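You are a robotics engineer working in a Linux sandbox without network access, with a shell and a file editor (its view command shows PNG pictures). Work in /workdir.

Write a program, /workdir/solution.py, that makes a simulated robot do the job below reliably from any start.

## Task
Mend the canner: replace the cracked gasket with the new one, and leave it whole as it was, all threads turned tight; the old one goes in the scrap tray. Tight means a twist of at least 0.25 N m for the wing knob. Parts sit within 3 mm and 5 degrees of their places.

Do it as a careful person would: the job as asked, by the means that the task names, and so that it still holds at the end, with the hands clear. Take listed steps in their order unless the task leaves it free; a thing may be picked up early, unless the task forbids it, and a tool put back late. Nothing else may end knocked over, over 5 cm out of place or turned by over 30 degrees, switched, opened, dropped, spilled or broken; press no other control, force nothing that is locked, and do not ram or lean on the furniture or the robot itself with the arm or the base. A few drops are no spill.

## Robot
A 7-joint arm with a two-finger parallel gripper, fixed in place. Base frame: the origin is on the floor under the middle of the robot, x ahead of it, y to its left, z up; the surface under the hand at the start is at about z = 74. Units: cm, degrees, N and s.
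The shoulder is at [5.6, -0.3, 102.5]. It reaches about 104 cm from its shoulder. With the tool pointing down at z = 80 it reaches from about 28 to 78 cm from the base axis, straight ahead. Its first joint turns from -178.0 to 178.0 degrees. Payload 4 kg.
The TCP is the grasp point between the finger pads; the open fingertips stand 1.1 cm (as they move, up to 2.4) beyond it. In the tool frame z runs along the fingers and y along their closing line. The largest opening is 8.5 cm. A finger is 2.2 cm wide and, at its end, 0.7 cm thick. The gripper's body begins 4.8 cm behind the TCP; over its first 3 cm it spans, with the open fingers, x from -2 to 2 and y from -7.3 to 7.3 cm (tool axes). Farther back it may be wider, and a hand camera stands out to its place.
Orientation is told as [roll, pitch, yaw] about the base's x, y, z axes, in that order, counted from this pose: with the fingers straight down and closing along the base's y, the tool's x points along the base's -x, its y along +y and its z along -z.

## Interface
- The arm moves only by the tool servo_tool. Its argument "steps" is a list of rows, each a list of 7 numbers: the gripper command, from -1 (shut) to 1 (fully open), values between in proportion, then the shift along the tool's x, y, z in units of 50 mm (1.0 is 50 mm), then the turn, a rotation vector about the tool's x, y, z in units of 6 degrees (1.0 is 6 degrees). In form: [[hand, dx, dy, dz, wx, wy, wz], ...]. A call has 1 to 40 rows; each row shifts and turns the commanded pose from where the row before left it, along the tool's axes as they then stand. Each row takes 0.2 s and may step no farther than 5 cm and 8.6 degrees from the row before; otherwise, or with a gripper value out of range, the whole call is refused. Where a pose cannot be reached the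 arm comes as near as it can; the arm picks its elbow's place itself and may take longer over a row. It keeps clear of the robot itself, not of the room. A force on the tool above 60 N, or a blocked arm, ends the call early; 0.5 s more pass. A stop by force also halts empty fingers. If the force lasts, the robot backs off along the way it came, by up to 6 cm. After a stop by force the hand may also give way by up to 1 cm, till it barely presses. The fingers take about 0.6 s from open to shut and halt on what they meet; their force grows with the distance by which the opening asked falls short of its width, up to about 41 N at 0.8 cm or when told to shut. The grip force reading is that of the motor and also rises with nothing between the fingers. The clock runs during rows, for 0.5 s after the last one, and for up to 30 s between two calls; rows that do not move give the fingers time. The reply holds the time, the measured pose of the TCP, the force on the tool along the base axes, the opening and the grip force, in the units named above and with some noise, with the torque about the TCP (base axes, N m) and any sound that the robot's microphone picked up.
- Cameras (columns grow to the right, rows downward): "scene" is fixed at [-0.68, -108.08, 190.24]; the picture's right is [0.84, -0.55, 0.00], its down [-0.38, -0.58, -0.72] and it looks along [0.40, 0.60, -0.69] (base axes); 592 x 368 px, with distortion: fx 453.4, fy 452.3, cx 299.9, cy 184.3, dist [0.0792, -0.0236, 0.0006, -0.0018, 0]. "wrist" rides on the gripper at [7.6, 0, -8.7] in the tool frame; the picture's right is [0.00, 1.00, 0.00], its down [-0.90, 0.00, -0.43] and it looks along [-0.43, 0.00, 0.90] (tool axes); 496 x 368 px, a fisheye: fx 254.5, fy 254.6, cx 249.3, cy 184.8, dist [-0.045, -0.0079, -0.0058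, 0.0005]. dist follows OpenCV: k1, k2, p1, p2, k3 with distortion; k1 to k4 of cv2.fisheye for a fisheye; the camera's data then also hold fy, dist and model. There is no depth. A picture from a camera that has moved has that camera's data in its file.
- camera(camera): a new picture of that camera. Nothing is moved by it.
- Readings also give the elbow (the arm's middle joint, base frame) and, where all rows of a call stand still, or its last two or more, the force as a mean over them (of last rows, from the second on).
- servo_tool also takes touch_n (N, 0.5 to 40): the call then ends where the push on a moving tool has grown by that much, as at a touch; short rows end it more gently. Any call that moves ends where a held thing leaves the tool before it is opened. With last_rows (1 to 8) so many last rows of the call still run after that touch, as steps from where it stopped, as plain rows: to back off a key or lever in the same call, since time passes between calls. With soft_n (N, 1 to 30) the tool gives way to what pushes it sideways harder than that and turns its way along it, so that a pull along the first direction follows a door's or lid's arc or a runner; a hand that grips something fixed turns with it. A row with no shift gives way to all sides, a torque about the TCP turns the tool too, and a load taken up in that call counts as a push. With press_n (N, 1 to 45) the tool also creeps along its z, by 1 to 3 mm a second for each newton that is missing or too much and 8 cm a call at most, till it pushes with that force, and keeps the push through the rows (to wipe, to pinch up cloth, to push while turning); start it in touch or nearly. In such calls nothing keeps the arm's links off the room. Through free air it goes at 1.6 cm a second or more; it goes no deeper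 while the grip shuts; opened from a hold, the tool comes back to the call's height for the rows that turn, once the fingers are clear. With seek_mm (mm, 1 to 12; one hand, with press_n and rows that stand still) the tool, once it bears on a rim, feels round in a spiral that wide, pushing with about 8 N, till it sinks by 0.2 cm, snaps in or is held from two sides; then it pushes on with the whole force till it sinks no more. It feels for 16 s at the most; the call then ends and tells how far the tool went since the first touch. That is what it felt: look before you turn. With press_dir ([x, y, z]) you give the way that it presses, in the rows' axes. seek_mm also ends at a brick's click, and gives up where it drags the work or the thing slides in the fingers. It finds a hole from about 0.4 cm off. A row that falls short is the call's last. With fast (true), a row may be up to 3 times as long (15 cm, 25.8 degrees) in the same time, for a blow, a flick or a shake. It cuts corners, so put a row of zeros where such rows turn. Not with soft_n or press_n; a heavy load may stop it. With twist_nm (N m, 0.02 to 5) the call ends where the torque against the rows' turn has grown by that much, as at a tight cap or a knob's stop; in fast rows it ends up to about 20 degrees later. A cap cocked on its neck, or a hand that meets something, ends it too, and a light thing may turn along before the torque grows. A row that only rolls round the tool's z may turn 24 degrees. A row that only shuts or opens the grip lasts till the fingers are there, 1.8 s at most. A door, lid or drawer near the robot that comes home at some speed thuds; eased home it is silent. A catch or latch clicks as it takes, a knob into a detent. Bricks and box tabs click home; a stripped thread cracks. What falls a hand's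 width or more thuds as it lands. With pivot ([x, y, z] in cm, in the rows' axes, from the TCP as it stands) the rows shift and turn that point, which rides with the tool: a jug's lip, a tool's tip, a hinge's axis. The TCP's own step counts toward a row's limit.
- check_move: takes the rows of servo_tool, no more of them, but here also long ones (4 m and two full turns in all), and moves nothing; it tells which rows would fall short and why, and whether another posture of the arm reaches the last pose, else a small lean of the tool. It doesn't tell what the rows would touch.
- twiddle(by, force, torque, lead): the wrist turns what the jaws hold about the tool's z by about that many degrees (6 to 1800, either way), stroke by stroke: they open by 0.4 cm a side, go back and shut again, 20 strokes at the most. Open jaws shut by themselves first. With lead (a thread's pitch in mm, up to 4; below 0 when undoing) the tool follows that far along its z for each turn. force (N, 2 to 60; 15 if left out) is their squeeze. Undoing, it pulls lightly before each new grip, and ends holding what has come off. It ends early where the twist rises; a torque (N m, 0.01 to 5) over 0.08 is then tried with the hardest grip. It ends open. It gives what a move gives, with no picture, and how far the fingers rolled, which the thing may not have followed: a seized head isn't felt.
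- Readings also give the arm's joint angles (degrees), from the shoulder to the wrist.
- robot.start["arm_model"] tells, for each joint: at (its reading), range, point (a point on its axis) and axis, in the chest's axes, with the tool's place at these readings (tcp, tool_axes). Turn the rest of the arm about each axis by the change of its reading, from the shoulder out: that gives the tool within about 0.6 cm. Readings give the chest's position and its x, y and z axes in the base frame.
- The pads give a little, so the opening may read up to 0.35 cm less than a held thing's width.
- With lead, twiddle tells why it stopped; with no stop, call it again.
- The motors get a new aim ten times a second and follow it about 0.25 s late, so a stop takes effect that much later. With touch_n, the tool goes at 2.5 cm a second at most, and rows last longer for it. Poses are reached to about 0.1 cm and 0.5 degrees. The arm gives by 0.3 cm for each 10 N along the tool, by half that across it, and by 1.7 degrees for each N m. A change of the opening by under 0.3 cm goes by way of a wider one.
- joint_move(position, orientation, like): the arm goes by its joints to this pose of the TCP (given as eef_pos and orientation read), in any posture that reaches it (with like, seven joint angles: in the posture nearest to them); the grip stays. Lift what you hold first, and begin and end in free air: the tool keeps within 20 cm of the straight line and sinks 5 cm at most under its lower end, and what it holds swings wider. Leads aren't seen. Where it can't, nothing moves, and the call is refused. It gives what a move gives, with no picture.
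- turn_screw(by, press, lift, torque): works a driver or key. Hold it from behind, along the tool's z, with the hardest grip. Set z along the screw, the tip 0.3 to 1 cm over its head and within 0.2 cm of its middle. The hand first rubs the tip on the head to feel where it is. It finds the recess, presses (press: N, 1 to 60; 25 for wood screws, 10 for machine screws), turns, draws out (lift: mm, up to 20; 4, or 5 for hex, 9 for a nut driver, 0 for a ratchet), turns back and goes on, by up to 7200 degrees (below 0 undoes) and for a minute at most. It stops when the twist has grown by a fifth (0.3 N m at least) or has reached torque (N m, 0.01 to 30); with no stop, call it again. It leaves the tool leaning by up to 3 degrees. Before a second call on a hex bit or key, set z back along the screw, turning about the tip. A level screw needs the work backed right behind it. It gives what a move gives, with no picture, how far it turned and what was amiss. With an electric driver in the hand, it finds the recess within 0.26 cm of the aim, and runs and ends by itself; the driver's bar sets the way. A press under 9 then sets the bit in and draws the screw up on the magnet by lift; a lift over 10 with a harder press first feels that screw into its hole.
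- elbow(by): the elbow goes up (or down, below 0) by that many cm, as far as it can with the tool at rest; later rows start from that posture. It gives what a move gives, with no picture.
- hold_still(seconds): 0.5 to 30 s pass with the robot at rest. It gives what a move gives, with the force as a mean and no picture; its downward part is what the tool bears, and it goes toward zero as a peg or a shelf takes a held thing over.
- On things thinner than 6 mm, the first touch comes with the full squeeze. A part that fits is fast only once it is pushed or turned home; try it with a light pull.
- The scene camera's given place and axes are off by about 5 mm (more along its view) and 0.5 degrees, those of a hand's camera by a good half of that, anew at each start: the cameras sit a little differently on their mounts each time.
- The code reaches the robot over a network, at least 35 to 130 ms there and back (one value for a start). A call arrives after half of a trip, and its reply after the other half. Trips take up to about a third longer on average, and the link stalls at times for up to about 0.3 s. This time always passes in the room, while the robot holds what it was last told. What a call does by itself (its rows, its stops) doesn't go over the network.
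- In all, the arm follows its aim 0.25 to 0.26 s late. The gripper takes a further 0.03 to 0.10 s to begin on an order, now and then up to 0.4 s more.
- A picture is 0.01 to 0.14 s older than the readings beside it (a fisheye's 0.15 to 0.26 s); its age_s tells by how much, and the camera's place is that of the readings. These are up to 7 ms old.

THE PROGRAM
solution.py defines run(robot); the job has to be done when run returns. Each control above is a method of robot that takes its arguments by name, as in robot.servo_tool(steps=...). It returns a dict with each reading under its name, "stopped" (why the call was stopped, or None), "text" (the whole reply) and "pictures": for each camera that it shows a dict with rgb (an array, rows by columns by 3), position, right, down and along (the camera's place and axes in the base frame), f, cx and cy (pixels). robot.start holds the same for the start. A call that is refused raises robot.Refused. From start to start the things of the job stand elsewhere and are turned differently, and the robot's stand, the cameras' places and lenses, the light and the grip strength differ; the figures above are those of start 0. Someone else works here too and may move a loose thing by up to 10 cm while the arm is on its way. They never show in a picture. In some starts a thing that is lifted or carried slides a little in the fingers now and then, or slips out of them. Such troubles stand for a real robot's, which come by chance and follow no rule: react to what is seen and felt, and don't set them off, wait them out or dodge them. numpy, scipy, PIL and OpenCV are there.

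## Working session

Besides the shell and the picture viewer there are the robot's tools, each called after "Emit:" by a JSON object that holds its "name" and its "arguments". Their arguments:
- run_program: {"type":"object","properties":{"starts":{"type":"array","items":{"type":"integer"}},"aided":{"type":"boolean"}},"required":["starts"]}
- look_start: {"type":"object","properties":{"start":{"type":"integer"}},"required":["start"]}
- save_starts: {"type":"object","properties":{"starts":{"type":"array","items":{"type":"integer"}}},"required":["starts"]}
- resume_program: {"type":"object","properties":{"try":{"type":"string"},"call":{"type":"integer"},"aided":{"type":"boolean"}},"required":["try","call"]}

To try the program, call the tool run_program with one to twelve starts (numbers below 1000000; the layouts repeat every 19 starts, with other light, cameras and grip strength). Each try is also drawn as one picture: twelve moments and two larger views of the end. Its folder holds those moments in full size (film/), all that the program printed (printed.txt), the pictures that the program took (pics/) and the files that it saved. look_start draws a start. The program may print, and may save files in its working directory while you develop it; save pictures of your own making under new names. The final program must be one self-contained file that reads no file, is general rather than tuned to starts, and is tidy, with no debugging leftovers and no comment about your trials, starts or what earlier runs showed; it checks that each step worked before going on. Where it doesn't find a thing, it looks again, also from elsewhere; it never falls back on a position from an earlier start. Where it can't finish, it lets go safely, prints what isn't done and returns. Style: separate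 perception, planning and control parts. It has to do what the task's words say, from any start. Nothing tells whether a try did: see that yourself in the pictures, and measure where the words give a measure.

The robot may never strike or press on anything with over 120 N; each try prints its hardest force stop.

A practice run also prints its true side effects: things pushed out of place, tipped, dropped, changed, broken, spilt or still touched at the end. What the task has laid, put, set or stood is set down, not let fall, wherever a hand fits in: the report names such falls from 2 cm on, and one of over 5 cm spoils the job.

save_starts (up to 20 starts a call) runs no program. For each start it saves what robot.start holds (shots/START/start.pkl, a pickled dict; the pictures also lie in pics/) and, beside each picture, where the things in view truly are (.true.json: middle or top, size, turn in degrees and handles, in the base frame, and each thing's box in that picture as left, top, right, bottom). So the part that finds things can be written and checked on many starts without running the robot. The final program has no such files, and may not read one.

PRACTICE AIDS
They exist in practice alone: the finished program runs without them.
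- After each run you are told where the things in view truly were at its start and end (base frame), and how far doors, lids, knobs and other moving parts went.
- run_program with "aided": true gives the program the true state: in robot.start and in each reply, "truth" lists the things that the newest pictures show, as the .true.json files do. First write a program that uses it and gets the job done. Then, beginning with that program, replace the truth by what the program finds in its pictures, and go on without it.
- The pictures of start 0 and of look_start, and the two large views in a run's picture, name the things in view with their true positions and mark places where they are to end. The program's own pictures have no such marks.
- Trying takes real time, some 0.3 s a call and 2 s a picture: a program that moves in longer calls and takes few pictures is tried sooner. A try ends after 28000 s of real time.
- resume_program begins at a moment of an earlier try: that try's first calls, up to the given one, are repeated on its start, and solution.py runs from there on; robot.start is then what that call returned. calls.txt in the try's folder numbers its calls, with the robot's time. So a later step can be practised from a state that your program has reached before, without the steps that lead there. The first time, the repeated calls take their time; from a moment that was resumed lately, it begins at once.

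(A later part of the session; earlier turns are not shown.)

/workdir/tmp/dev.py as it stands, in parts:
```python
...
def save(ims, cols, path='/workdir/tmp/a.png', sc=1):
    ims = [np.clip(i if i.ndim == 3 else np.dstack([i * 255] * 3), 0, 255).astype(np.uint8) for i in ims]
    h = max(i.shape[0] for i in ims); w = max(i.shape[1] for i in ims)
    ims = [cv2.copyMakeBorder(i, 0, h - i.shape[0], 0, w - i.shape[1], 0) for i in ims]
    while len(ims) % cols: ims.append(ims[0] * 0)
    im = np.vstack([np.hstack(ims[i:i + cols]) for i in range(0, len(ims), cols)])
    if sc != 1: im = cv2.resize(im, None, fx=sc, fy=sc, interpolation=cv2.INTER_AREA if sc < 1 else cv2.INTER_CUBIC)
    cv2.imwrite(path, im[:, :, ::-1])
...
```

```bash
cd /workdir && cat src/i_job.py
```

```text
# =============================================================================
# The job
# =============================================================================

class Job:
    def __init__(self, robot):
        self.bench = Bench(robot)
        self.arm, self.things = self.bench.arm, self.bench.things
        self.home = self.home_views = None
        self.steps = [("draw the canner within reach", self.draw_canner_near),
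                      ("take the knobs off", self.take_knobs_off),
                      ("set the lid aside", self.set_lid_aside),
                      ("put the old gasket in the scrap tray", self.scrap_old_gasket),
                      ("lay the new gasket on the pot", self.fit_new_gasket),
                      ("put the lid back on", self.fit_lid),
                      ("screw the knobs back on", self.fit_knobs),
                      ("tighten the knobs", self.tighten_knobs),
                      ("slide the canner back to its place", self.return_canner)]

    @property
    def scene(self):
        return self.bench.scene

    @contextmanager
    def minding_slips(self):
        """A slip ends the try at hand; the next one starts by looking for the thing."""
        try:
            yield
        except Dropped:
            self.bench.lose_load()

    # --- the canner ---

    def slide_canner(self, goal, tolerance):
        """Slides the closed canner by its handle. Tells whether each stud stands within tolerance of its goal."""
        for slides_left in range(4, -1, -1):
            pot = self.things["pot"]
            if gap(studs_of(pot), studs_of(goal)).max() < tolerance:
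                return True
            way = plan_slide(self.scene, unwound(goal, pot[3]))
            if way is None or not slides_left:
                return False
            lids = [raised(pose, RING_HEIGHT) for pose in [pot] + way]
            with self.minding_slips():
                if self.bench.take("lid", plan_handle_grip(lids)[0]):
                    self.bench.drag(lids[1:])
            self.bench.note_canner(self.things["lid"])
            self.bench.locate_canner()

    def draw_canner_near(self):
        self.bench.survey()
        self.home, self.home_views = self.bench.locate_canner(calibrate=True), self.bench.views
        self.bench.map_table()
        for _ in attempts(3, "the canner can't be brought within reach"):
            work = plan_work_place(self.scene)
            if work is None:
                self.clear_gasket_away()
            elif self.slide_canner(work, tolerance=1.2):
                break
            self.bench.survey()
        self.bench.locate_canner(calibrate=True)

    def return_canner(self):
        seen = find_lid(self.home_views, raised(self.home, RING_HEIGHT), 2, (LID_SEAT,))
        home = self.home if seen is None else raised(seen, -RING_HEIGHT)
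        self.bench.survey()
        self.bench.locate_canner()
        if not self.slide_canner(home, tolerance=0.18) and gap(self.things["pot"], home) > 2:
            raise Trouble("the canner can't be slid back")

    # --- the knobs ---

    def stud(self, index):
        return Stud(self.bench, studs_of(self.bench.locate_canner())[index])

    def take_knobs_off(self):
        self.bench.survey()
        for index, name in enumerate(KNOBS):
            stud = self.stud(index)
            reserved = {"resting lid": plan_lid_rest(self.scene)[0]}
            self.bench.hold(name, stud.unscrew())
            for _ in attempts(5, f"the {name} can't be set aside"):
                with self.minding_slips():
                    if self.bench.load or self.take_knob(name):
                        self.bench.lift(2.0)
                        self.bench.put_away(lambda scene: plan_knob_rest(scene.imagining(reserved), name, stud.place))
                        break
            self.right_knob(name)

    def right_knob(self, name):
        """Sees to it that a loose knob stands on the table, with room round it. Returns the hand's grip at it."""
        failed = []
        for _ in attempts(8, f"the {name} can't be stood up"):
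            for turns in ((0,), (-90, 0, 90)):
                self.bench.locate(name, turns)
                hand = plan_knob_grip(self.scene, name)
                if hand is not None:
                    return hand
            way, width = plan_awkward_grip(self.scene, name, failed)
            failed.append(way[-1])
            with self.minding_slips():
                if self.bench.take_awkwardly(name, way, width):
                    failed.pop()
                    knob, hand = self.bench.load_pose, self.arm.pose
                    self.bench.put_awkwardly(plan_righting(self.scene, name, knob, hand, width))

    def take_knob(self, name):
        """Tells whether the knob is in the fingers."""
        self.bench.go(raised(self.right_knob(name), HOVER), HANDLING["knob"].opening)
        knob = find_standing_knob(self.arm.look(), self.things[name], 0.6)
        if knob is None:
            return False
        self.things[name] = knob
        hand = plan_knob_grip(self.scene, name)
        return hand is not None and self.bench.take(name, hand)

    def fit_knobs(self):
        for index, name in enumerate(KNOBS):
            stud, misses = self.stud(index), 0
            for _ in attempts(9, f"the {name} won't go on its stud"):
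                with self.minding_slips():
                    if self.bench.load or self.take_knob(name):
                        self.bench.lift(2.0)
                        if stud.start_thread(feel=misses > 0):
                            break
                        misses += 1
                        if misses % 2 == 0:
                            self.bench.put_away(lambda scene: plan_knob_rest(scene, name, stud.place))
            del self.things[name]
            stud.run_down()

    def tighten_knobs(self):
        for place in studs_of(self.bench.locate_canner()):
            Stud(self.bench, place).tighten()

    # --- the lid ---

    def lift_lid_off(self):
        """Sees to it that the lid rests on the table, and on nothing else."""
        for _ in attempts(5, "the lid can't be set aside"):
            lid = self.things["lid"]
            if lid[2] < RIM - 5 and self.scene.room("lid", lid, ("lid",)) > -0.5:
                return
            rest = plan_lid_rest(self.scene)[0]
            if rest is None:
                raise Trouble("there is no room for the lid")
            with self.minding_slips():
                if self.bench.take("lid", plan_handle_grip([lid, rest])[0]):
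                    self.bench.lift(3.0)
                    self.bench.put_away(lambda scene: plan_lid_rest(scene)[0])
            self.bench.locate("lid", (-90, 90))

    def set_lid_aside(self):
        self.bench.survey()
        self.bench.locate_canner()
        self.lift_lid_off()
        self.things["old gasket"] = self.bench.locate("pot", (-90, 90))

    def fit_lid(self):
        for _ in attempts(5, "the lid won't go over the studs"):
            pot = self.bench.locate("pot", (-90, 90))
            lid = self.bench.locate("lid")
            seat = pose_at(pot, LID_SEAT, lid[3] + wrap(pot[3] - lid[3]))
            with self.minding_slips():
                if self.bench.take("lid", plan_handle_grip([lid, seat])[0]):
                    self.bench.lift(2.0)
                    if self.lower_lid(seat):
                        self.bench.let_go(HANDLING["lid"].release)
                        self.things["lid"] = seat
                        return
                    self.bench.put_away(lambda scene: plan_rest(scene, "lid", (lid[3],), lid)[0])
            self.bench.locate("lid", (-90, 90))
            self.lift_lid_off()
            self.fit_new_gasket()

    def lower_lid(self, seat):
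        """Tells whether the lid has gone over the studs and down on the gasket."""
        for feel in (False, True, True):
            self.bench.bring(raised(seat, STUD_TOP + 0.5 - LID_SEAT))
            height = self.bench.set_down(LID_SEAT)
            if height > 0.5 and feel:
                self.arm.run(self.arm.motion().wait().wait(), press_n=8, seek_mm=4)
                height = self.bench.load_pose[2] - LID_SEAT
            if height < 0.5:
                return True
            self.bench.lift(STUD_TOP + 1.5 - self.bench.load_pose[2] + 0.6)
        return False

    # --- the gaskets ---

    def take_gasket(self, name, goal):
        """Lifts a gasket clear. Returns the pose in which to lay it at the goal, or None if the fingers have missed."""
        bench, gasket = self.bench, self.things[name]
        if tilt_of(gasket) > 0:
            gasket = bench.locate(name, (-90, 0, 90))
        if tilt_of(gasket) > 0:
            way, laid = plan_leaning_gasket_move(self.scene, name, goal)
            return laid if bench.take_awkwardly(name, way, RING_WIDTH) else None
        hand, laid = plan_gasket_move(self.scene, name, goal)
        if not bench.take(name, hand, play=3.0 if lies_on_pot(gasket) else 0.0):
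            return None
        if lies_on_pot(gasket):
            bench.lift(1.5)
        else:
            bench.lift(3.6)
            self.arm.run(self.arm.motion().by(plan_escape(self.scene, name, bench.load_pose), stride=1.5))
        return laid

    def move_gasket(self, name, goal):
        """Tells whether the gasket has been set down at the goal."""
        with self.minding_slips():
            laid = self.take_gasket(name, goal)
            if laid is not None:
                if self.bench.put(laid):
                    return True
                held = self.bench.load_pose
                self.bench.put_away(lambda scene: plan_rest(scene, name, (held[3],), held)[0])
        return False

    def clear_gasket_away(self):
        self.bench.locate("new gasket")
        rest = plan_gasket_rest(self.scene)
        if rest is None:
            raise Trouble("there is no room to work on the canner")
        self.move_gasket("new gasket", rest)

    def scrap_old_gasket(self):
        name, set_down = "old gasket", False
        for attempt in attempts(8, "the old gasket can't be laid in the tray"):
            tray = self.bench.locate("tray")
            gasket = self.bench.locate(name)
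            in_tray = gasket[2] < TABLE + 1 and tilt_of(gasket) == 0 and gap(gasket, tray) < TRAY_HALF - RING_OUTER
            if in_tray and (set_down or attempt > 4):
                break
            set_down = self.move_gasket(name, raised(tray, TRAY_FLOOR))
        del self.things[name]

    def fit_new_gasket(self):
        name = "new gasket"
        self.things.setdefault(name, self.things["pot"])
        for attempt in attempts(8, "the new gasket won't lie true on the pot"):
            pot = self.bench.locate("pot", (-90, 90))
            gasket = find_level_gasket(COLOURS[name], self.bench.views, pot, 5, (RIM,))
            if gasket is not None and gap(gasket, pot) < 0.14 + 0.018 * attempt:
                break
            self.things[name] = self.bench.locate(name) if gasket is None else gasket
            self.move_gasket(name, pot)
        del self.things[name]

    # --- the whole ---

    def perform(self):
        while self.steps:
            self.steps[0][1]()
            self.steps.pop(0)

    def withdraw(self):
        """Sets down what is held and takes the hand clear."""
        if self.bench.load is not None:
            self.arm.lower(TABLE + 2.5, touch=4, stride=0.5)
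        if self.arm.asked_opening == SHUT:
            self.bench.let_go(min(self.arm.opening + 2.5, FULL_OPENING))
        self.bench.rise()


def run(robot):
    job = Job(robot)
    try:
        job.perform()
        print("The gasket is replaced, the knobs are tight and the canner is back in its place.")
    except (Trouble, Dropped, robot.Refused) as trouble:
        print(f"Stopped: {trouble}. Not done: {'; '.join(name for name, _ in job.steps)}.")
    try:
        job.withdraw()
    except (Trouble, Dropped, robot.Refused) as trouble:
        print(f"The hand couldn't withdraw: {trouble}.")
```

```bash
cd /workdir && cat src/d_things.py
```

```text
# =============================================================================
# Perception: what the things of the job look like
# =============================================================================

def about_studs(points):
    """The same points at each stud; x counts outward from the stud."""
    points = np.asarray(points, float) + [STUD_CIRCLE, 0, 0]
    return np.vstack([placed(pose_at((0, 0), 0, a), points) for a in STUD_ANGLES])


def between_lugs(points, margin):
    distance = np.min([np.abs(wrap(bearing(points) - a)) for a in STUD_ANGLES], axis=0)
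    return points[distance > margin]


def lug_outline(radius, taper, z):
    """Points and normals of three tapered, round-ended lugs."""
    normals = heading(np.linspace(taper - 90, 90 - taper, 15))
    points = radius * normals
    for side, length in itertools.product((-1, 1), (0.3, 0.6, 0.9, 1.2, 1.5)):
        normal = heading(side * (90 - taper))
        points = np.vstack([points, radius * normal + length * heading(side * (180 - taper))])
        normals = np.vstack([normals, normal])
    return about_studs(points + z * UP), about_studs(normals) - about_studs(0 * normals)


def lid_outline():
    rim = between_lugs(circle(FLANGE_RADIUS, FLANGE_HEIGHT, 120), 13)
    points, normals = lug_outline(1.5, 15.0, FLANGE_HEIGHT)
    return Outline(np.vstack([rim, points]), np.vstack([heading(bearing(rim)), normals]), None)


def lugged_pattern(radius, z):
    beside_lugs = [(0, 2.9, z), (0, -2.9, z), (2.3, 0, z), (1.6, 1.9, z), (1.6, -1.9, z)]
    return [Patch("blue", circle(radius - 0.7, z, 60), -1.0),
            Patch("blue", between_lugs(circle(radius + 1.0, z, 60), 16), 1.0),
            Patch("blue", about_studs(circle(0.9, z, 8)), -0.7),
            Patch("blue", about_studs(beside_lugs), 0.4)]


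def ring_pattern(name):
    return [Patch(name, circle(RING_RADIUS + offset, 0.7 * RING_HEIGHT, 90), weight)
            for offset, weight in ((0, 1.0), (1.7, -0.5), (-1.7, -0.5))]


def leaning_ring(tilt):
    """The pose of a gasket that leans about the x axis, with its low edge at the height 0."""
    return np.array([0, 0, RING_OUTER * np.sin(np.radians(tilt)), 0, tilt, 0])


def leaning_ring_pattern(name, tilt):
    side = placed(leaning_ring(tilt), RING_RADIUS * heading(np.arange(-85, 90, 10)) + RING_HEIGHT / 2 * UP)
    return [Patch(name, np.array([point, point * [-1, 1, 1]]), 1.0) for point in side]


def square(half, z, count):
    """Points along the sides of a square, short of its corners, and their outward normals."""
    side = box((half,), np.linspace(-0.8, 0.8, count) * half, (z,))
    turns = [pose_at((0, 0), 0, a) for a in (0, 90, 180, 270)]
    return np.vstack([placed(t, side) for t in turns]), np.repeat(heading([t[3] for t in turns]), count, axis=0)


def knob_shapes():
    """The hub and the two wings."""
    hub = np.vstack([circle(HUB_RADIUS, z, 16) for z in (0, HUB_HEIGHT)])
    profile = ((0.8, 0.1), (1.7, 0.4), (2.46, 1.35), (2.46, 2.45), (2.2, 2.73), (1.45, 2.6), (0.85, 1.35))
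    wing = np.array([(x, y, z) for x, z in profile for y in (-0.24, 0.24)])
    return [hub, wing, wing * [-1, 1, 1]]


def filled(shape, spacing):
    """Points spread through a convex shape, its corners among them."""
    points = np.linspace(shape[:, None], shape, 13).reshape(-1, 3)
    return points[np.unique(np.round(points / spacing), axis=0, return_index=True)[1]]


LID_OUTLINE = lid_outline()
POT_OUTLINE = Outline(*lug_outline(1.37, 17.7, 0.0), None)
RING_OUTLINE = Outline(np.vstack([circle(r, RING_HEIGHT, 120) for r in (RING_OUTER, RING_INNER)]),
                       np.vstack([circle(r, 0, 120) for r in (1, -1)]), RING_HEIGHT)
TRAY_OUTLINE = Outline(*square(TRAY_HALF, TRAY_HEIGHT, 20), TRAY_HEIGHT)
KNOB_SHAPES, KNOB_BORE = knob_shapes(), circle(BORE_RADIUS, 0.0, 16)
KNOB_POINTS = np.vstack([filled(shape, 0.15) for shape in KNOB_SHAPES])
KNOB_MOVES = np.diag([0.2, 0.2, 0.2, 6.0, 6.0, 6.0])
COLOURS = {"new gasket": "red", "old gasket": "band"}

LID_PATTERN = lugged_pattern(FLANGE_RADIUS, FLANGE_HEIGHT) + [
    Patch("dark", box(np.linspace(-4, 4, 9), (-0.5, 0.5), (HANDLE_HEIGHT,)), 0.7),
    Patch("metal", box(np.linspace(-4, 4, 9), (-5, -7), (2.0,)), 0.4)]
POT_PATTERN = lugged_pattern(POT_RADIUS, 0.0)
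TRAY_PATTERN = [Patch("yellow", square(TRAY_HALF + offset, TRAY_HEIGHT / 2, 15)[0], weight)
                for offset, weight in ((-1.2, 1.0), (-7.0, 0.5), (1.4, -1.0))]
KNOB_PATTERN = [Patch("knob", np.vstack([circle(r, HUB_HEIGHT, 8) for r in (0.4, 0.8)]), 1.0),
                Patch("knob", circle(3.6, HUB_HEIGHT, 24), -1.0)]
HANDLE_BAR = box((-5.5, 5.5), (-1.1, 1.1), (HANDLE_HEIGHT - 1.6, HANDLE_HEIGHT))

# How a knob may come to rest: its tilt, its turn about its own axis and the height of its middle.
KNOB_RESTS = [(0, 0, 1.4), (90, 21, 1.15), (90, -21, 1.15), (121, 0, 1.0), (0, 0, 2.3),
              (37, 0, 1.8), (37, 60, 1.8), (37, 120, 1.8)]


def grain_of(image):
    """The direction of the edges, as a doubled angle's cosine and sine, each times the squared slope; and that."""
    x, y = cv2.Sobel(image, cv2.CV_32F, 1, 0, scale=1 / 8), cv2.Sobel(image, cv2.CV_32F, 0, 1, scale=1 / 8)
    return np.array([x * x - y * y, 2 * x * y, x * x + y * y])


class Window:
    """The part of a view around a point, at a set scale, for comparing with a thing's silhouette."""

    SIZE = (240, 240)

    def __init__(self, view, middle, radius):
        span = radius * view.focal[0] / np.linalg.norm(middle - view.place)
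        self.view, self.zoom, self.corner = view, self.SIZE[0] / 2 / span, view.project(middle) - span
        warp = self.zoom * np.column_stack([np.eye(2), -self.corner])
        self.clear, colour, rgb = (cv2.warpAffine(image, warp, self.SIZE, borderMode=cv2.BORDER_REPLICATE)
                                   for image in (view.clear, view.map("knob"), view.map("rgb")))
        self.colour = colour * self.clear
        r, g, b = cv2.split(np.log(cv2.GaussianBlur(rgb, (0, 0), 1.2) + 10))
        grain = grain_of(g) + grain_of(2 * (b - r))
        self.grain = grain[:2] * self.clear / (grain[2] + 0.001)

    def draw(self, pose, shapes):
        """The shapes' mask, cut out with a margin, and the rows and columns that it covers."""
        mask = self.view.silhouette([placed(pose, s) for s in shapes], self.corner, self.SIZE, self.zoom)
        x, y, width, height = cv2.boundingRect(mask)
        part = np.s_[max(y - 7, 0):y + height + 7, max(x - 7, 0):x + width + 7]
        return mask[part], part

    def edges(self, mask, part):
        """How well the picture's edges run along a mask's border, be it lighter or darker inside."""
        border = grain_of(cv2.GaussianBlur(mask.astype(np.float32), (0, 0), 1.0))
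        length = np.sqrt(border[2])
        agreement = (border[:2] * self.grain[:, part[0], part[1]]).sum(axis=0) / (length + 1e-6)
        return agreement.sum() / max((length * self.clear[part]).sum(), 0.4 * length.sum(), 1)

    def knob_match(self, pose):
        """How well a knob at this pose accounts for the colours and edges (at most 1)."""
        mask, part = self.draw(pose, KNOB_SHAPES)
        inside, halo = mask > 0, cv2.dilate(mask, np.ones((13, 13), np.uint8)) > mask
        area = max(self.clear[part][inside].sum(), 0.4 * inside.sum(), 1)
        colour = (self.colour[part][inside].sum() - self.colour[part][halo].sum()) / area
        from_above = (self.view.place - pose[:3]) @ axes_of(pose)[:, 2] > 0
        bore = self.edges(*self.draw(pose, [KNOB_BORE + from_above * HUB_HEIGHT * UP]))
        return 0.2 * colour + 0.6 * self.edges(mask, part) + 0.2 * bore


def middle_of(knob):
    return placed(knob, KNOB_HEIGHT / 2 * UP)


def fit_knob(views, guesses, moves, count=3):
    """Improves the best few guesses by ever smaller moves (a shift, and a turn about the knob's middle).

    Returns the best pose and its match.
    """
    windows = [Window(view, np.mean([middle_of(guess) for guess in guesses], axis=0), 5.0) for view in views]

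    def match(pose):
        return np.mean([window.knob_match(pose) for window in windows])

    def improved(pose):
        best = match(pose)
        for scale, move, sign in itertools.product((1, 1, 0.5, 0.5, 0.25, 0.25, 0.12), moves, (1, -1)):
            for _ in range(4):
                trial = twisted(pose, middle_of(pose), sign * scale * move[3:], sign * scale * move[:3])
                score = match(trial)
                if score <= best:
                    break
                pose, best = trial, score
        return pose, best

    likely = sorted(guesses, key=windows[0].knob_match)[-30 * count:]
    return max(map(improved, sorted(likely, key=match)[-count:]), key=lambda found: found[1])


def shifted_about(poses, reach, step):
    offsets = np.arange(-reach, reach + 0.01, step)
    return [pose + shift for shift in np.pad(box(offsets, offsets, (0,)), ((0, 0), (0, 3))) for pose in poses]


def fit_upright_knob(view, place, doubt):
    """The pose of a knob that stands within doubt of a place, turned any way."""
    poses = [pose_at(place, place[2], yaw) for yaw in range(0, 180, 10)]
    return fit_knob([view], shifted_about(poses, doubt, 0.3), KNOB_MOVES[[0, 1, 5]])


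def fit_resting_knob(views, place):
    """The pose of a knob that stands, lies or leans near a place."""
    poses = []
    for tilt, spin, height in KNOB_RESTS:
        for yaw in range(0, 360 if tilt else 180, 15):
            axes = rotation(yaw * UP) @ rotation([tilt, 0, 0]) @ rotation(spin * UP)
            poses.append(pose_of(place[:3] + height * UP - KNOB_HEIGHT / 2 * axes[:, 2], axes, 0))
    return fit_knob(views, shifted_about(poses, 1.0, 0.5), KNOB_MOVES, count=8)


# =============================================================================
# Perception: where the things are. Each finder returns a pose, or None.
# =============================================================================

# A level on which a knob may lie: its height, a test of places, and convex shapes that may hide the knob.
Ground = namedtuple("Ground", "z possible cover")


def search_levels(views, pattern, near, reach, levels, yaws=(0,)):
    cell = 0.4 if reach < 20 else 0.6
    return max((search(views, pattern, z, near, reach, yaws, cell) for z in levels), key=lambda found: found[1])


def handle_match(views, lid):
    middle = placed(lid, [HANDLE_HEIGHT * UP])
    windows = [Window(view, middle[0], 8.0) for view in views if view.shows(middle)[0]]
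    return sum(window.edges(*window.draw(lid, [HANDLE_BAR])) for window in windows)


def fit_lid(views, near, reach, levels):
    guess, score = search_levels(views, LID_PATTERN, near, reach, levels, near[3] + np.arange(-180, 180, 5))
    if score < 0.42:
        return Fit(guess, 0.0)
    return fit_level_or_leaning(views, LID_OUTLINE, metal_edge, guess, (1, 1, 1, 4, 3, 3), (1.2, 0.9, 0.6, 0.4, 0.25))


def find_lid(views, near, reach, levels=(LID_SEAT, TABLE)):
    """The outline repeats with each lug; the handle tells which way the lid is turned."""
    fit = fit_lid(views, near, reach, levels)
    if fit.support < 0.6:
        on_studs = fit_lid(views, near, reach, (STUD_TOP,))
        fit = on_studs if on_studs.support > 0.65 else fit
    pose = max((turned(fit.pose, angle) for angle in (0, 120, -120)), key=partial(handle_match, views))
    return unwound(pose, near[3]) if fit.support > 0.25 else None


def find_open_pot(views, near, reach):
    guess, score = search_levels(views, POT_PATTERN, near, reach, (RIM,), near[3] + np.arange(-56, 57, 4))
    if score < 0.45:
        return None
    fit = fit_outline(views, POT_OUTLINE, metal_edge, guess, (1, 1, 0, 4, 0, 0), (0.8, 0.5, 0.3, 0.2))
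    return fit.pose if fit.support > 0.3 else None


def find_level_gasket(colour, views, near, reach, levels, support=0.45):
    guess, score = search_levels(views, ring_pattern(colour), near, reach, levels)
    if score < 0.4:
        return None
    fit = fit_outline(views, RING_OUTLINE, class_edge(colour), guess, (1, 1, 0, 0, 0, 0))
    return fit.pose if fit.support > support else None


def find_leaning_gasket(colour, views, near, reach):
    """A gasket that has its low edge on the table and rests against something."""
    best, edge = Fit(None, 0.58), class_edge(colour)
    for tilt in range(5, 76, 7):
        pattern = leaning_ring_pattern(colour, tilt)
        place, score = search(views, pattern, TABLE, near, np.clip(reach, 6, 60), range(0, 360, 10), cell=0.6)
        if score > 0:
            guess = carried(leaning_ring(tilt), np.zeros(6), place)
            fit = fit_outline(views, RING_OUTLINE, edge, guess, (1, 1, 0.5, 0, 5, 5), (1.2, 0.9, 0.5, 0.25))
            if fit.support > best.support and tilt_of(fit.pose) > 3:
                best = fit
    return best.pose


def find_gasket(colour, views, near, reach, levels=(TABLE, RIM)):
    level = partial(find_level_gasket, levels=levels)
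    for find in (partial(level, support=0.68), find_leaning_gasket, level):
        pose = find(colour, views, near, reach)
        if pose is not None:
            return pose
    return None


def find_old_gasket(views, near, reach):
    """Grey on grey doesn't show: a gasket that was on the pot and isn't seen beside it is taken to lie on it."""
    pot = find_open_pot(views, near, reach) if lies_on_pot(near) else None
    if pot is None:
        return find_gasket(COLOURS["old gasket"], views, near, reach, (TABLE,))
    pose = find_gasket(COLOURS["old gasket"], views, pot, 14, (TABLE,))
    return pose if pose is not None and gap(pose, pot) > 7 else pot


def find_tray(views, near, reach):
    guess, score = search_levels(views, TRAY_PATTERN, near, reach, (TABLE,), np.arange(0, 90, 6))
    if score < 0.45:
        return None
    fit = fit_outline(views, TRAY_OUTLINE, class_edge("yellow"), guess, (1, 1, 0, 4, 0, 0), (1.2, 0.7, 0.4))
    return fit.pose if fit.support > 0.25 else guess


def knob_like_places(views, near, reach, ground):
    """Yields places where something like a knob shows, each with its score and the nearest views of it."""
    views, tried = [view.without(ground.cover) for view in views], []

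    def untried(places):
        return np.all([ground.possible(places)] + [gap(places, place) > 2.5 for place in tried], axis=0)

    for _ in range(4):
        place, score = search(views, KNOB_PATTERN, ground.z, near, reach, cell=0.25, possible=untried)
        if score < 0.45:
            return
        tried.append(place)
        showing = [view for view in views if view.shows(placed(place, [HUB_HEIGHT * UP]))[0]]
        if showing:
            yield score, place, sorted(showing, key=lambda view: gap(view.place, place))[:3]


def find_loose_knob(views, near, reach, grounds):
    candidates = [found for ground in grounds for found in knob_like_places(views, near, reach, ground)]
    for _, place, showing in sorted(candidates, key=lambda found: -found[0])[:5]:
        pose, match = fit_resting_knob(showing, place)
        if match > 0.43:
            if tilt_of(pose) < 10:
                pose = pose_at(pose, pose[2], pose[3])
            clearance = placed(pose, KNOB_POINTS)[:, 2].min() - place[2]
            return raised(pose, -clearance) if clearance < 0.5 else pose
    return None


def find_standing_knob(view, place, doubt):
    pose, match = fit_upright_knob(view, place, doubt)
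    return pose if match > 0.42 else None


def find_held_knob(view, expected):
    along_pads = np.concatenate([axes_of(view.hand)[:, 0], np.zeros(3)])
    square_on = turned(expected, wrap(view.hand[3] - expected[3], 180))
    guesses = [turned(square_on + shift * along_pads, skew)
               for shift in np.linspace(-0.9, 0.9, 13) for skew in range(-24, 25, 8)]
    pose, match = fit_knob([view], guesses, [0.15 * along_pads, KNOB_MOVES[5]])
    return turned(pose, expected[3] - pose[3]) if match > 0.38 else None


def find_held(name, view, expected):
    """The pose of the thing in the fingers."""
    if name in KNOBS:
        return find_held_knob(view, expected)
    if name in COLOURS:
        fit = fit_level_or_leaning([view], RING_OUTLINE, class_edge(COLOURS[name]), expected, (0.5, 0.5, 0.2, 0, 2, 2))
    else:
        fit = fit_outline([view], LID_OUTLINE, metal_edge, expected, (0.5, 0.5, 0.2, 1, 1, 1), (0.9, 0.6, 0.4, 0.25))
    return fit.pose if fit.support > 0.3 else None


def calibrate_camera(views, lid):
    """Fits the camera's mount to views of the seated lid from several sides. Returns the lid's pose."""
    return fit_outline(views, LID_OUTLINE, metal_edge, pose_at(lid, LID_SEAT, lid[3]), (1, 1, 0, 4, 0, 0),
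                       (0.9, 0.7, 0.5, 0.3, 0.2, 0.2), np.array([0.3, 0.3, 0.3, 0.4, 0.4, 0.4])).pose


def hull_of(mask):
    hull = cv2.convexHull(cv2.findNonZero(mask.astype(np.uint8)))
    return cv2.fillConvexPoly(np.zeros(mask.shape, np.uint8), hull, 1)


def opened(mask, size):
    """The mask without its parts that are narrower than size."""
    return cv2.morphologyEx(mask.astype(np.uint8), cv2.MORPH_OPEN, np.ones((size, size), np.uint8))


def bare_table(views, grid, canner, flat_things, before):
    """Which points of a 1 cm grid are table top with nothing on it but the things of the job.

    flat_things lists the discs (x, y, radius) that they cover. What the canner hides is as it was before.
    """
    points = grid + TABLE * UP
    body = placed(canner, np.vstack([circle(r, z, 24) for r, z in ((12.5, -RIM_HEIGHT), (16, -4), (16, 5), (9, 10))]))
    shown = np.array([v.sample(v.clear, points) > 0.5 for v in views])
    hidden = np.array([v.sample(v.silhouette([body]), points) > 0 for v in views])
    blue = (shown & np.array([v.sample(v.map("blue"), points) > 0.4 for v in views])).any(axis=0)
    bare = blue | (before & shown.any(axis=0) & (hidden | ~shown).all(axis=0))
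    for x, y, radius in flat_things:
        bare |= gap(grid, (x, y)) < radius + 1.5
    bare = opened(cv2.morphologyEx(bare.astype(np.uint8), cv2.MORPH_CLOSE, np.ones((3, 3), np.uint8)), 7)
    _, parts, sizes, _ = cv2.connectedComponentsWithStats(bare, connectivity=4)
    bare = parts == 1 + sizes[1:, cv2.CC_STAT_AREA].argmax()
    return bare & (hull_of(opened(bare & blue, 3)) > 0)
```

```bash
cd /workdir && ls runs/028_start120/pics/*.png | sed 's/.*\///' | tr '\n' ' '; echo; ls runs/028_start112/pics/*.png | sed 's/.*\///' | tr '\n' ' '; echo; sed -n 262,310p runs/028_start112/calls.txt | tr '\n' ';'; cat runs/028_start112/pics/431_wrist.json; ls runs/028_start112
```

```text
000_scene.png 000_wrist.png 004_wrist.png 006_wrist.png 009_wrist.png 011_wrist.png 017_wrist.png 020_wrist.png 023_wrist.png 025_wrist.png 046_wrist.png 048_wrist.png 051_wrist.png 055_wrist.png 058_wrist.png 060_wrist.png 064_wrist.png 066_wrist.png 069_wrist.png 071_wrist.png 076_wrist.png 078_wrist.png 081_wrist.png 135_wrist.png 142_wrist.png 145_wrist.png 147_wrist.png 150_wrist.png 206_wrist.png 216_wrist.png 218_wrist.png 220_wrist.png 222_wrist.png 225_wrist.png 228_wrist.png 230_wrist.png 280_wrist.png 286_wrist.png 290_wrist.png 292_wrist.png 294_wrist.png 296_wrist.png 300_wrist.png 302_wrist.png 304_wrist.png 306_wrist.png 310_wrist.png 312_wrist.png 319_wrist.png 327_wrist.png 329_wrist.png 331_wrist.png 333_wrist.png 337_wrist.png 339_wrist.png 349_wrist.png 351_wrist.png 360_wrist.png 368_wrist.png 370_wrist.png 372_wrist.png 374_wrist.png 378_wrist.png 387_wrist.png 395_wrist.png 397_wrist.png 399_wrist.png 403_wrist.png 405_wrist.png 413_wrist.png 421_wrist.png 423_wrist.png 426_wrist.png 428_wrist.png 435_wrist.png 471_wrist.png 473_wrist.png 475_wrist.png 478_wrist.png 486_wrist.png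 524_wrist.png 526_wrist.png 528_wrist.png 530_wrist.png 539_wrist.png 541_wrist.png 551_wrist.png 588_wrist.png 590_wrist.png 592_wrist.png 604_wrist.png 614_wrist.png 626_wrist.png 628_wrist.png 630_wrist.png 632_wrist.png 636_wrist.png 639_wrist.png 656_wrist.png 658_wrist.png 
000_scene.png 000_wrist.png 004_wrist.png 006_wrist.png 008_wrist.png 011_wrist.png 017_wrist.png 020_wrist.png 023_wrist.png 025_wrist.png 048_wrist.png 050_wrist.png 053_wrist.png 055_wrist.png 058_wrist.png 060_wrist.png 064_wrist.png 066_wrist.png 068_wrist.png 071_wrist.png 076_wrist.png 078_wrist.png 081_wrist.png 140_wrist.png 147_wrist.png 150_wrist.png 152_wrist.png 154_wrist.png 207_wrist.png 216_wrist.png 218_wrist.png 220_wrist.png 225_wrist.png 276_wrist.png 284_wrist.png 288_wrist.png 290_wrist.png 292_wrist.png 294_wrist.png 299_wrist.png 301_wrist.png 307_wrist.png 315_wrist.png 318_wrist.png 320_wrist.png 322_wrist.png 324_wrist.png 326_wrist.png 337_wrist.png 339_wrist.png 342_wrist.png 344_wrist.png 346_wrist.png 348_wrist.png 353_wrist.png 355_wrist.png 357_wrist.png 359_wrist.png 362_wrist.png 364_wrist.png 366_wrist.png 369_wrist.png 373_wrist.png 375_wrist.png 377_wrist.png 379_wrist.png 382_wrist.png 385_wrist.png 387_wrist.png 389_wrist.png 393_wrist.png 396_wrist.png 398_wrist.png 400_wrist.png 402_wrist.png 407_wrist.png 409_wrist.png 411_wrist.png 413_wrist.png 416_wrist.png 418_wrist.png 420_wrist.png 422_wrist.png 427_wrist.png 429_wrist.png 431_wrist.png 
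262 655.6 s servo_tool;263 662.5 s servo_tool;264 662.5 s camera;265 664.7 s servo_tool;266 665.5 s servo_tool;267 666.2 s servo_tool;268 667.0 s servo_tool;269 669.2 s servo_tool;270 671.3 s servo_tool;271 674.5 s servo_tool;272 674.5 s camera;273 678.2 s servo_tool;274 678.2 s camera;275 683.6 s servo_tool;276 683.7 s camera;277 687.2 s servo_tool;278 687.2 s camera;279 691.3 s servo_tool;280 691.4 s camera;281 695.4 s servo_tool;282 695.4 s camera;283 700.3 s servo_tool;284 702.8 s servo_tool;285 703.5 s servo_tool;286 704.3 s servo_tool;287 705.5 s servo_tool;288 706.8 s servo_tool;289 710.4 s servo_tool;290 712.8 s servo_tool;291 717.7 s servo_tool;292 717.8 s camera;293 719.6 s servo_tool;294 719.6 s camera;295 725.4 s servo_tool;296 728.6 s joint_move;297 728.7 s camera;298 730.8 s joint_move;299 730.8 s camera;300 733.8 s joint_move;301 733.8 s camera;302 737.4 s joint_move;303 737.4 s camera;304 748.1 s servo_tool;305 752.2 s joint_move;306 754.2 s servo_tool;307 754.2 s camera;308 756.6 s servo_tool;309 756.6 s camera;310 759.0 s servo_tool;{"position": [65.68, 4.39, 109.47], "right": [0.073, -0.9974, -0.001], "down": [-0.8996, -0.0662, 0.4317], "along": [-0.4306, -0.0306, -0.9021], "f": 254.5, "cx": 249.3, "cy": 184.8, "fy": 254.6, "dist": [-0.045, -0.0079, -0.0058, 0.0005], "model": "fisheye", "age_s": 0.181}calls.txt
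film
film.png
pics
printed.txt
solution.py
```

```bash
cd /workdir && python3 - <<'E'
from PIL import Image, ImageDraw
def sheet(run,names,out,cols=3):
    ims=[Image.open(f'runs/{run}/pics/{n}_wrist.png').convert('RGB') for n in names]
    w,h=ims[0].size
    S=Image.new('RGB',(w*cols,h*((len(ims)+cols-1)//cols)))
    for i,(im,n) in enumerate(zip(ims,names)):
        ImageDraw.Draw(im).text((5,5),n,fill=(255,255,0))
        S.paste(im,((i%cols)*w,(i//cols)*h))
    S.save(out)
sheet('028_start120',['395','397','399','403','405','413'],'tmp/s120.png')
sheet('028_start112',['326','337','339','342','344','346','348','353','355'],'tmp/s112.png')
E
```

```text
(no output)
```

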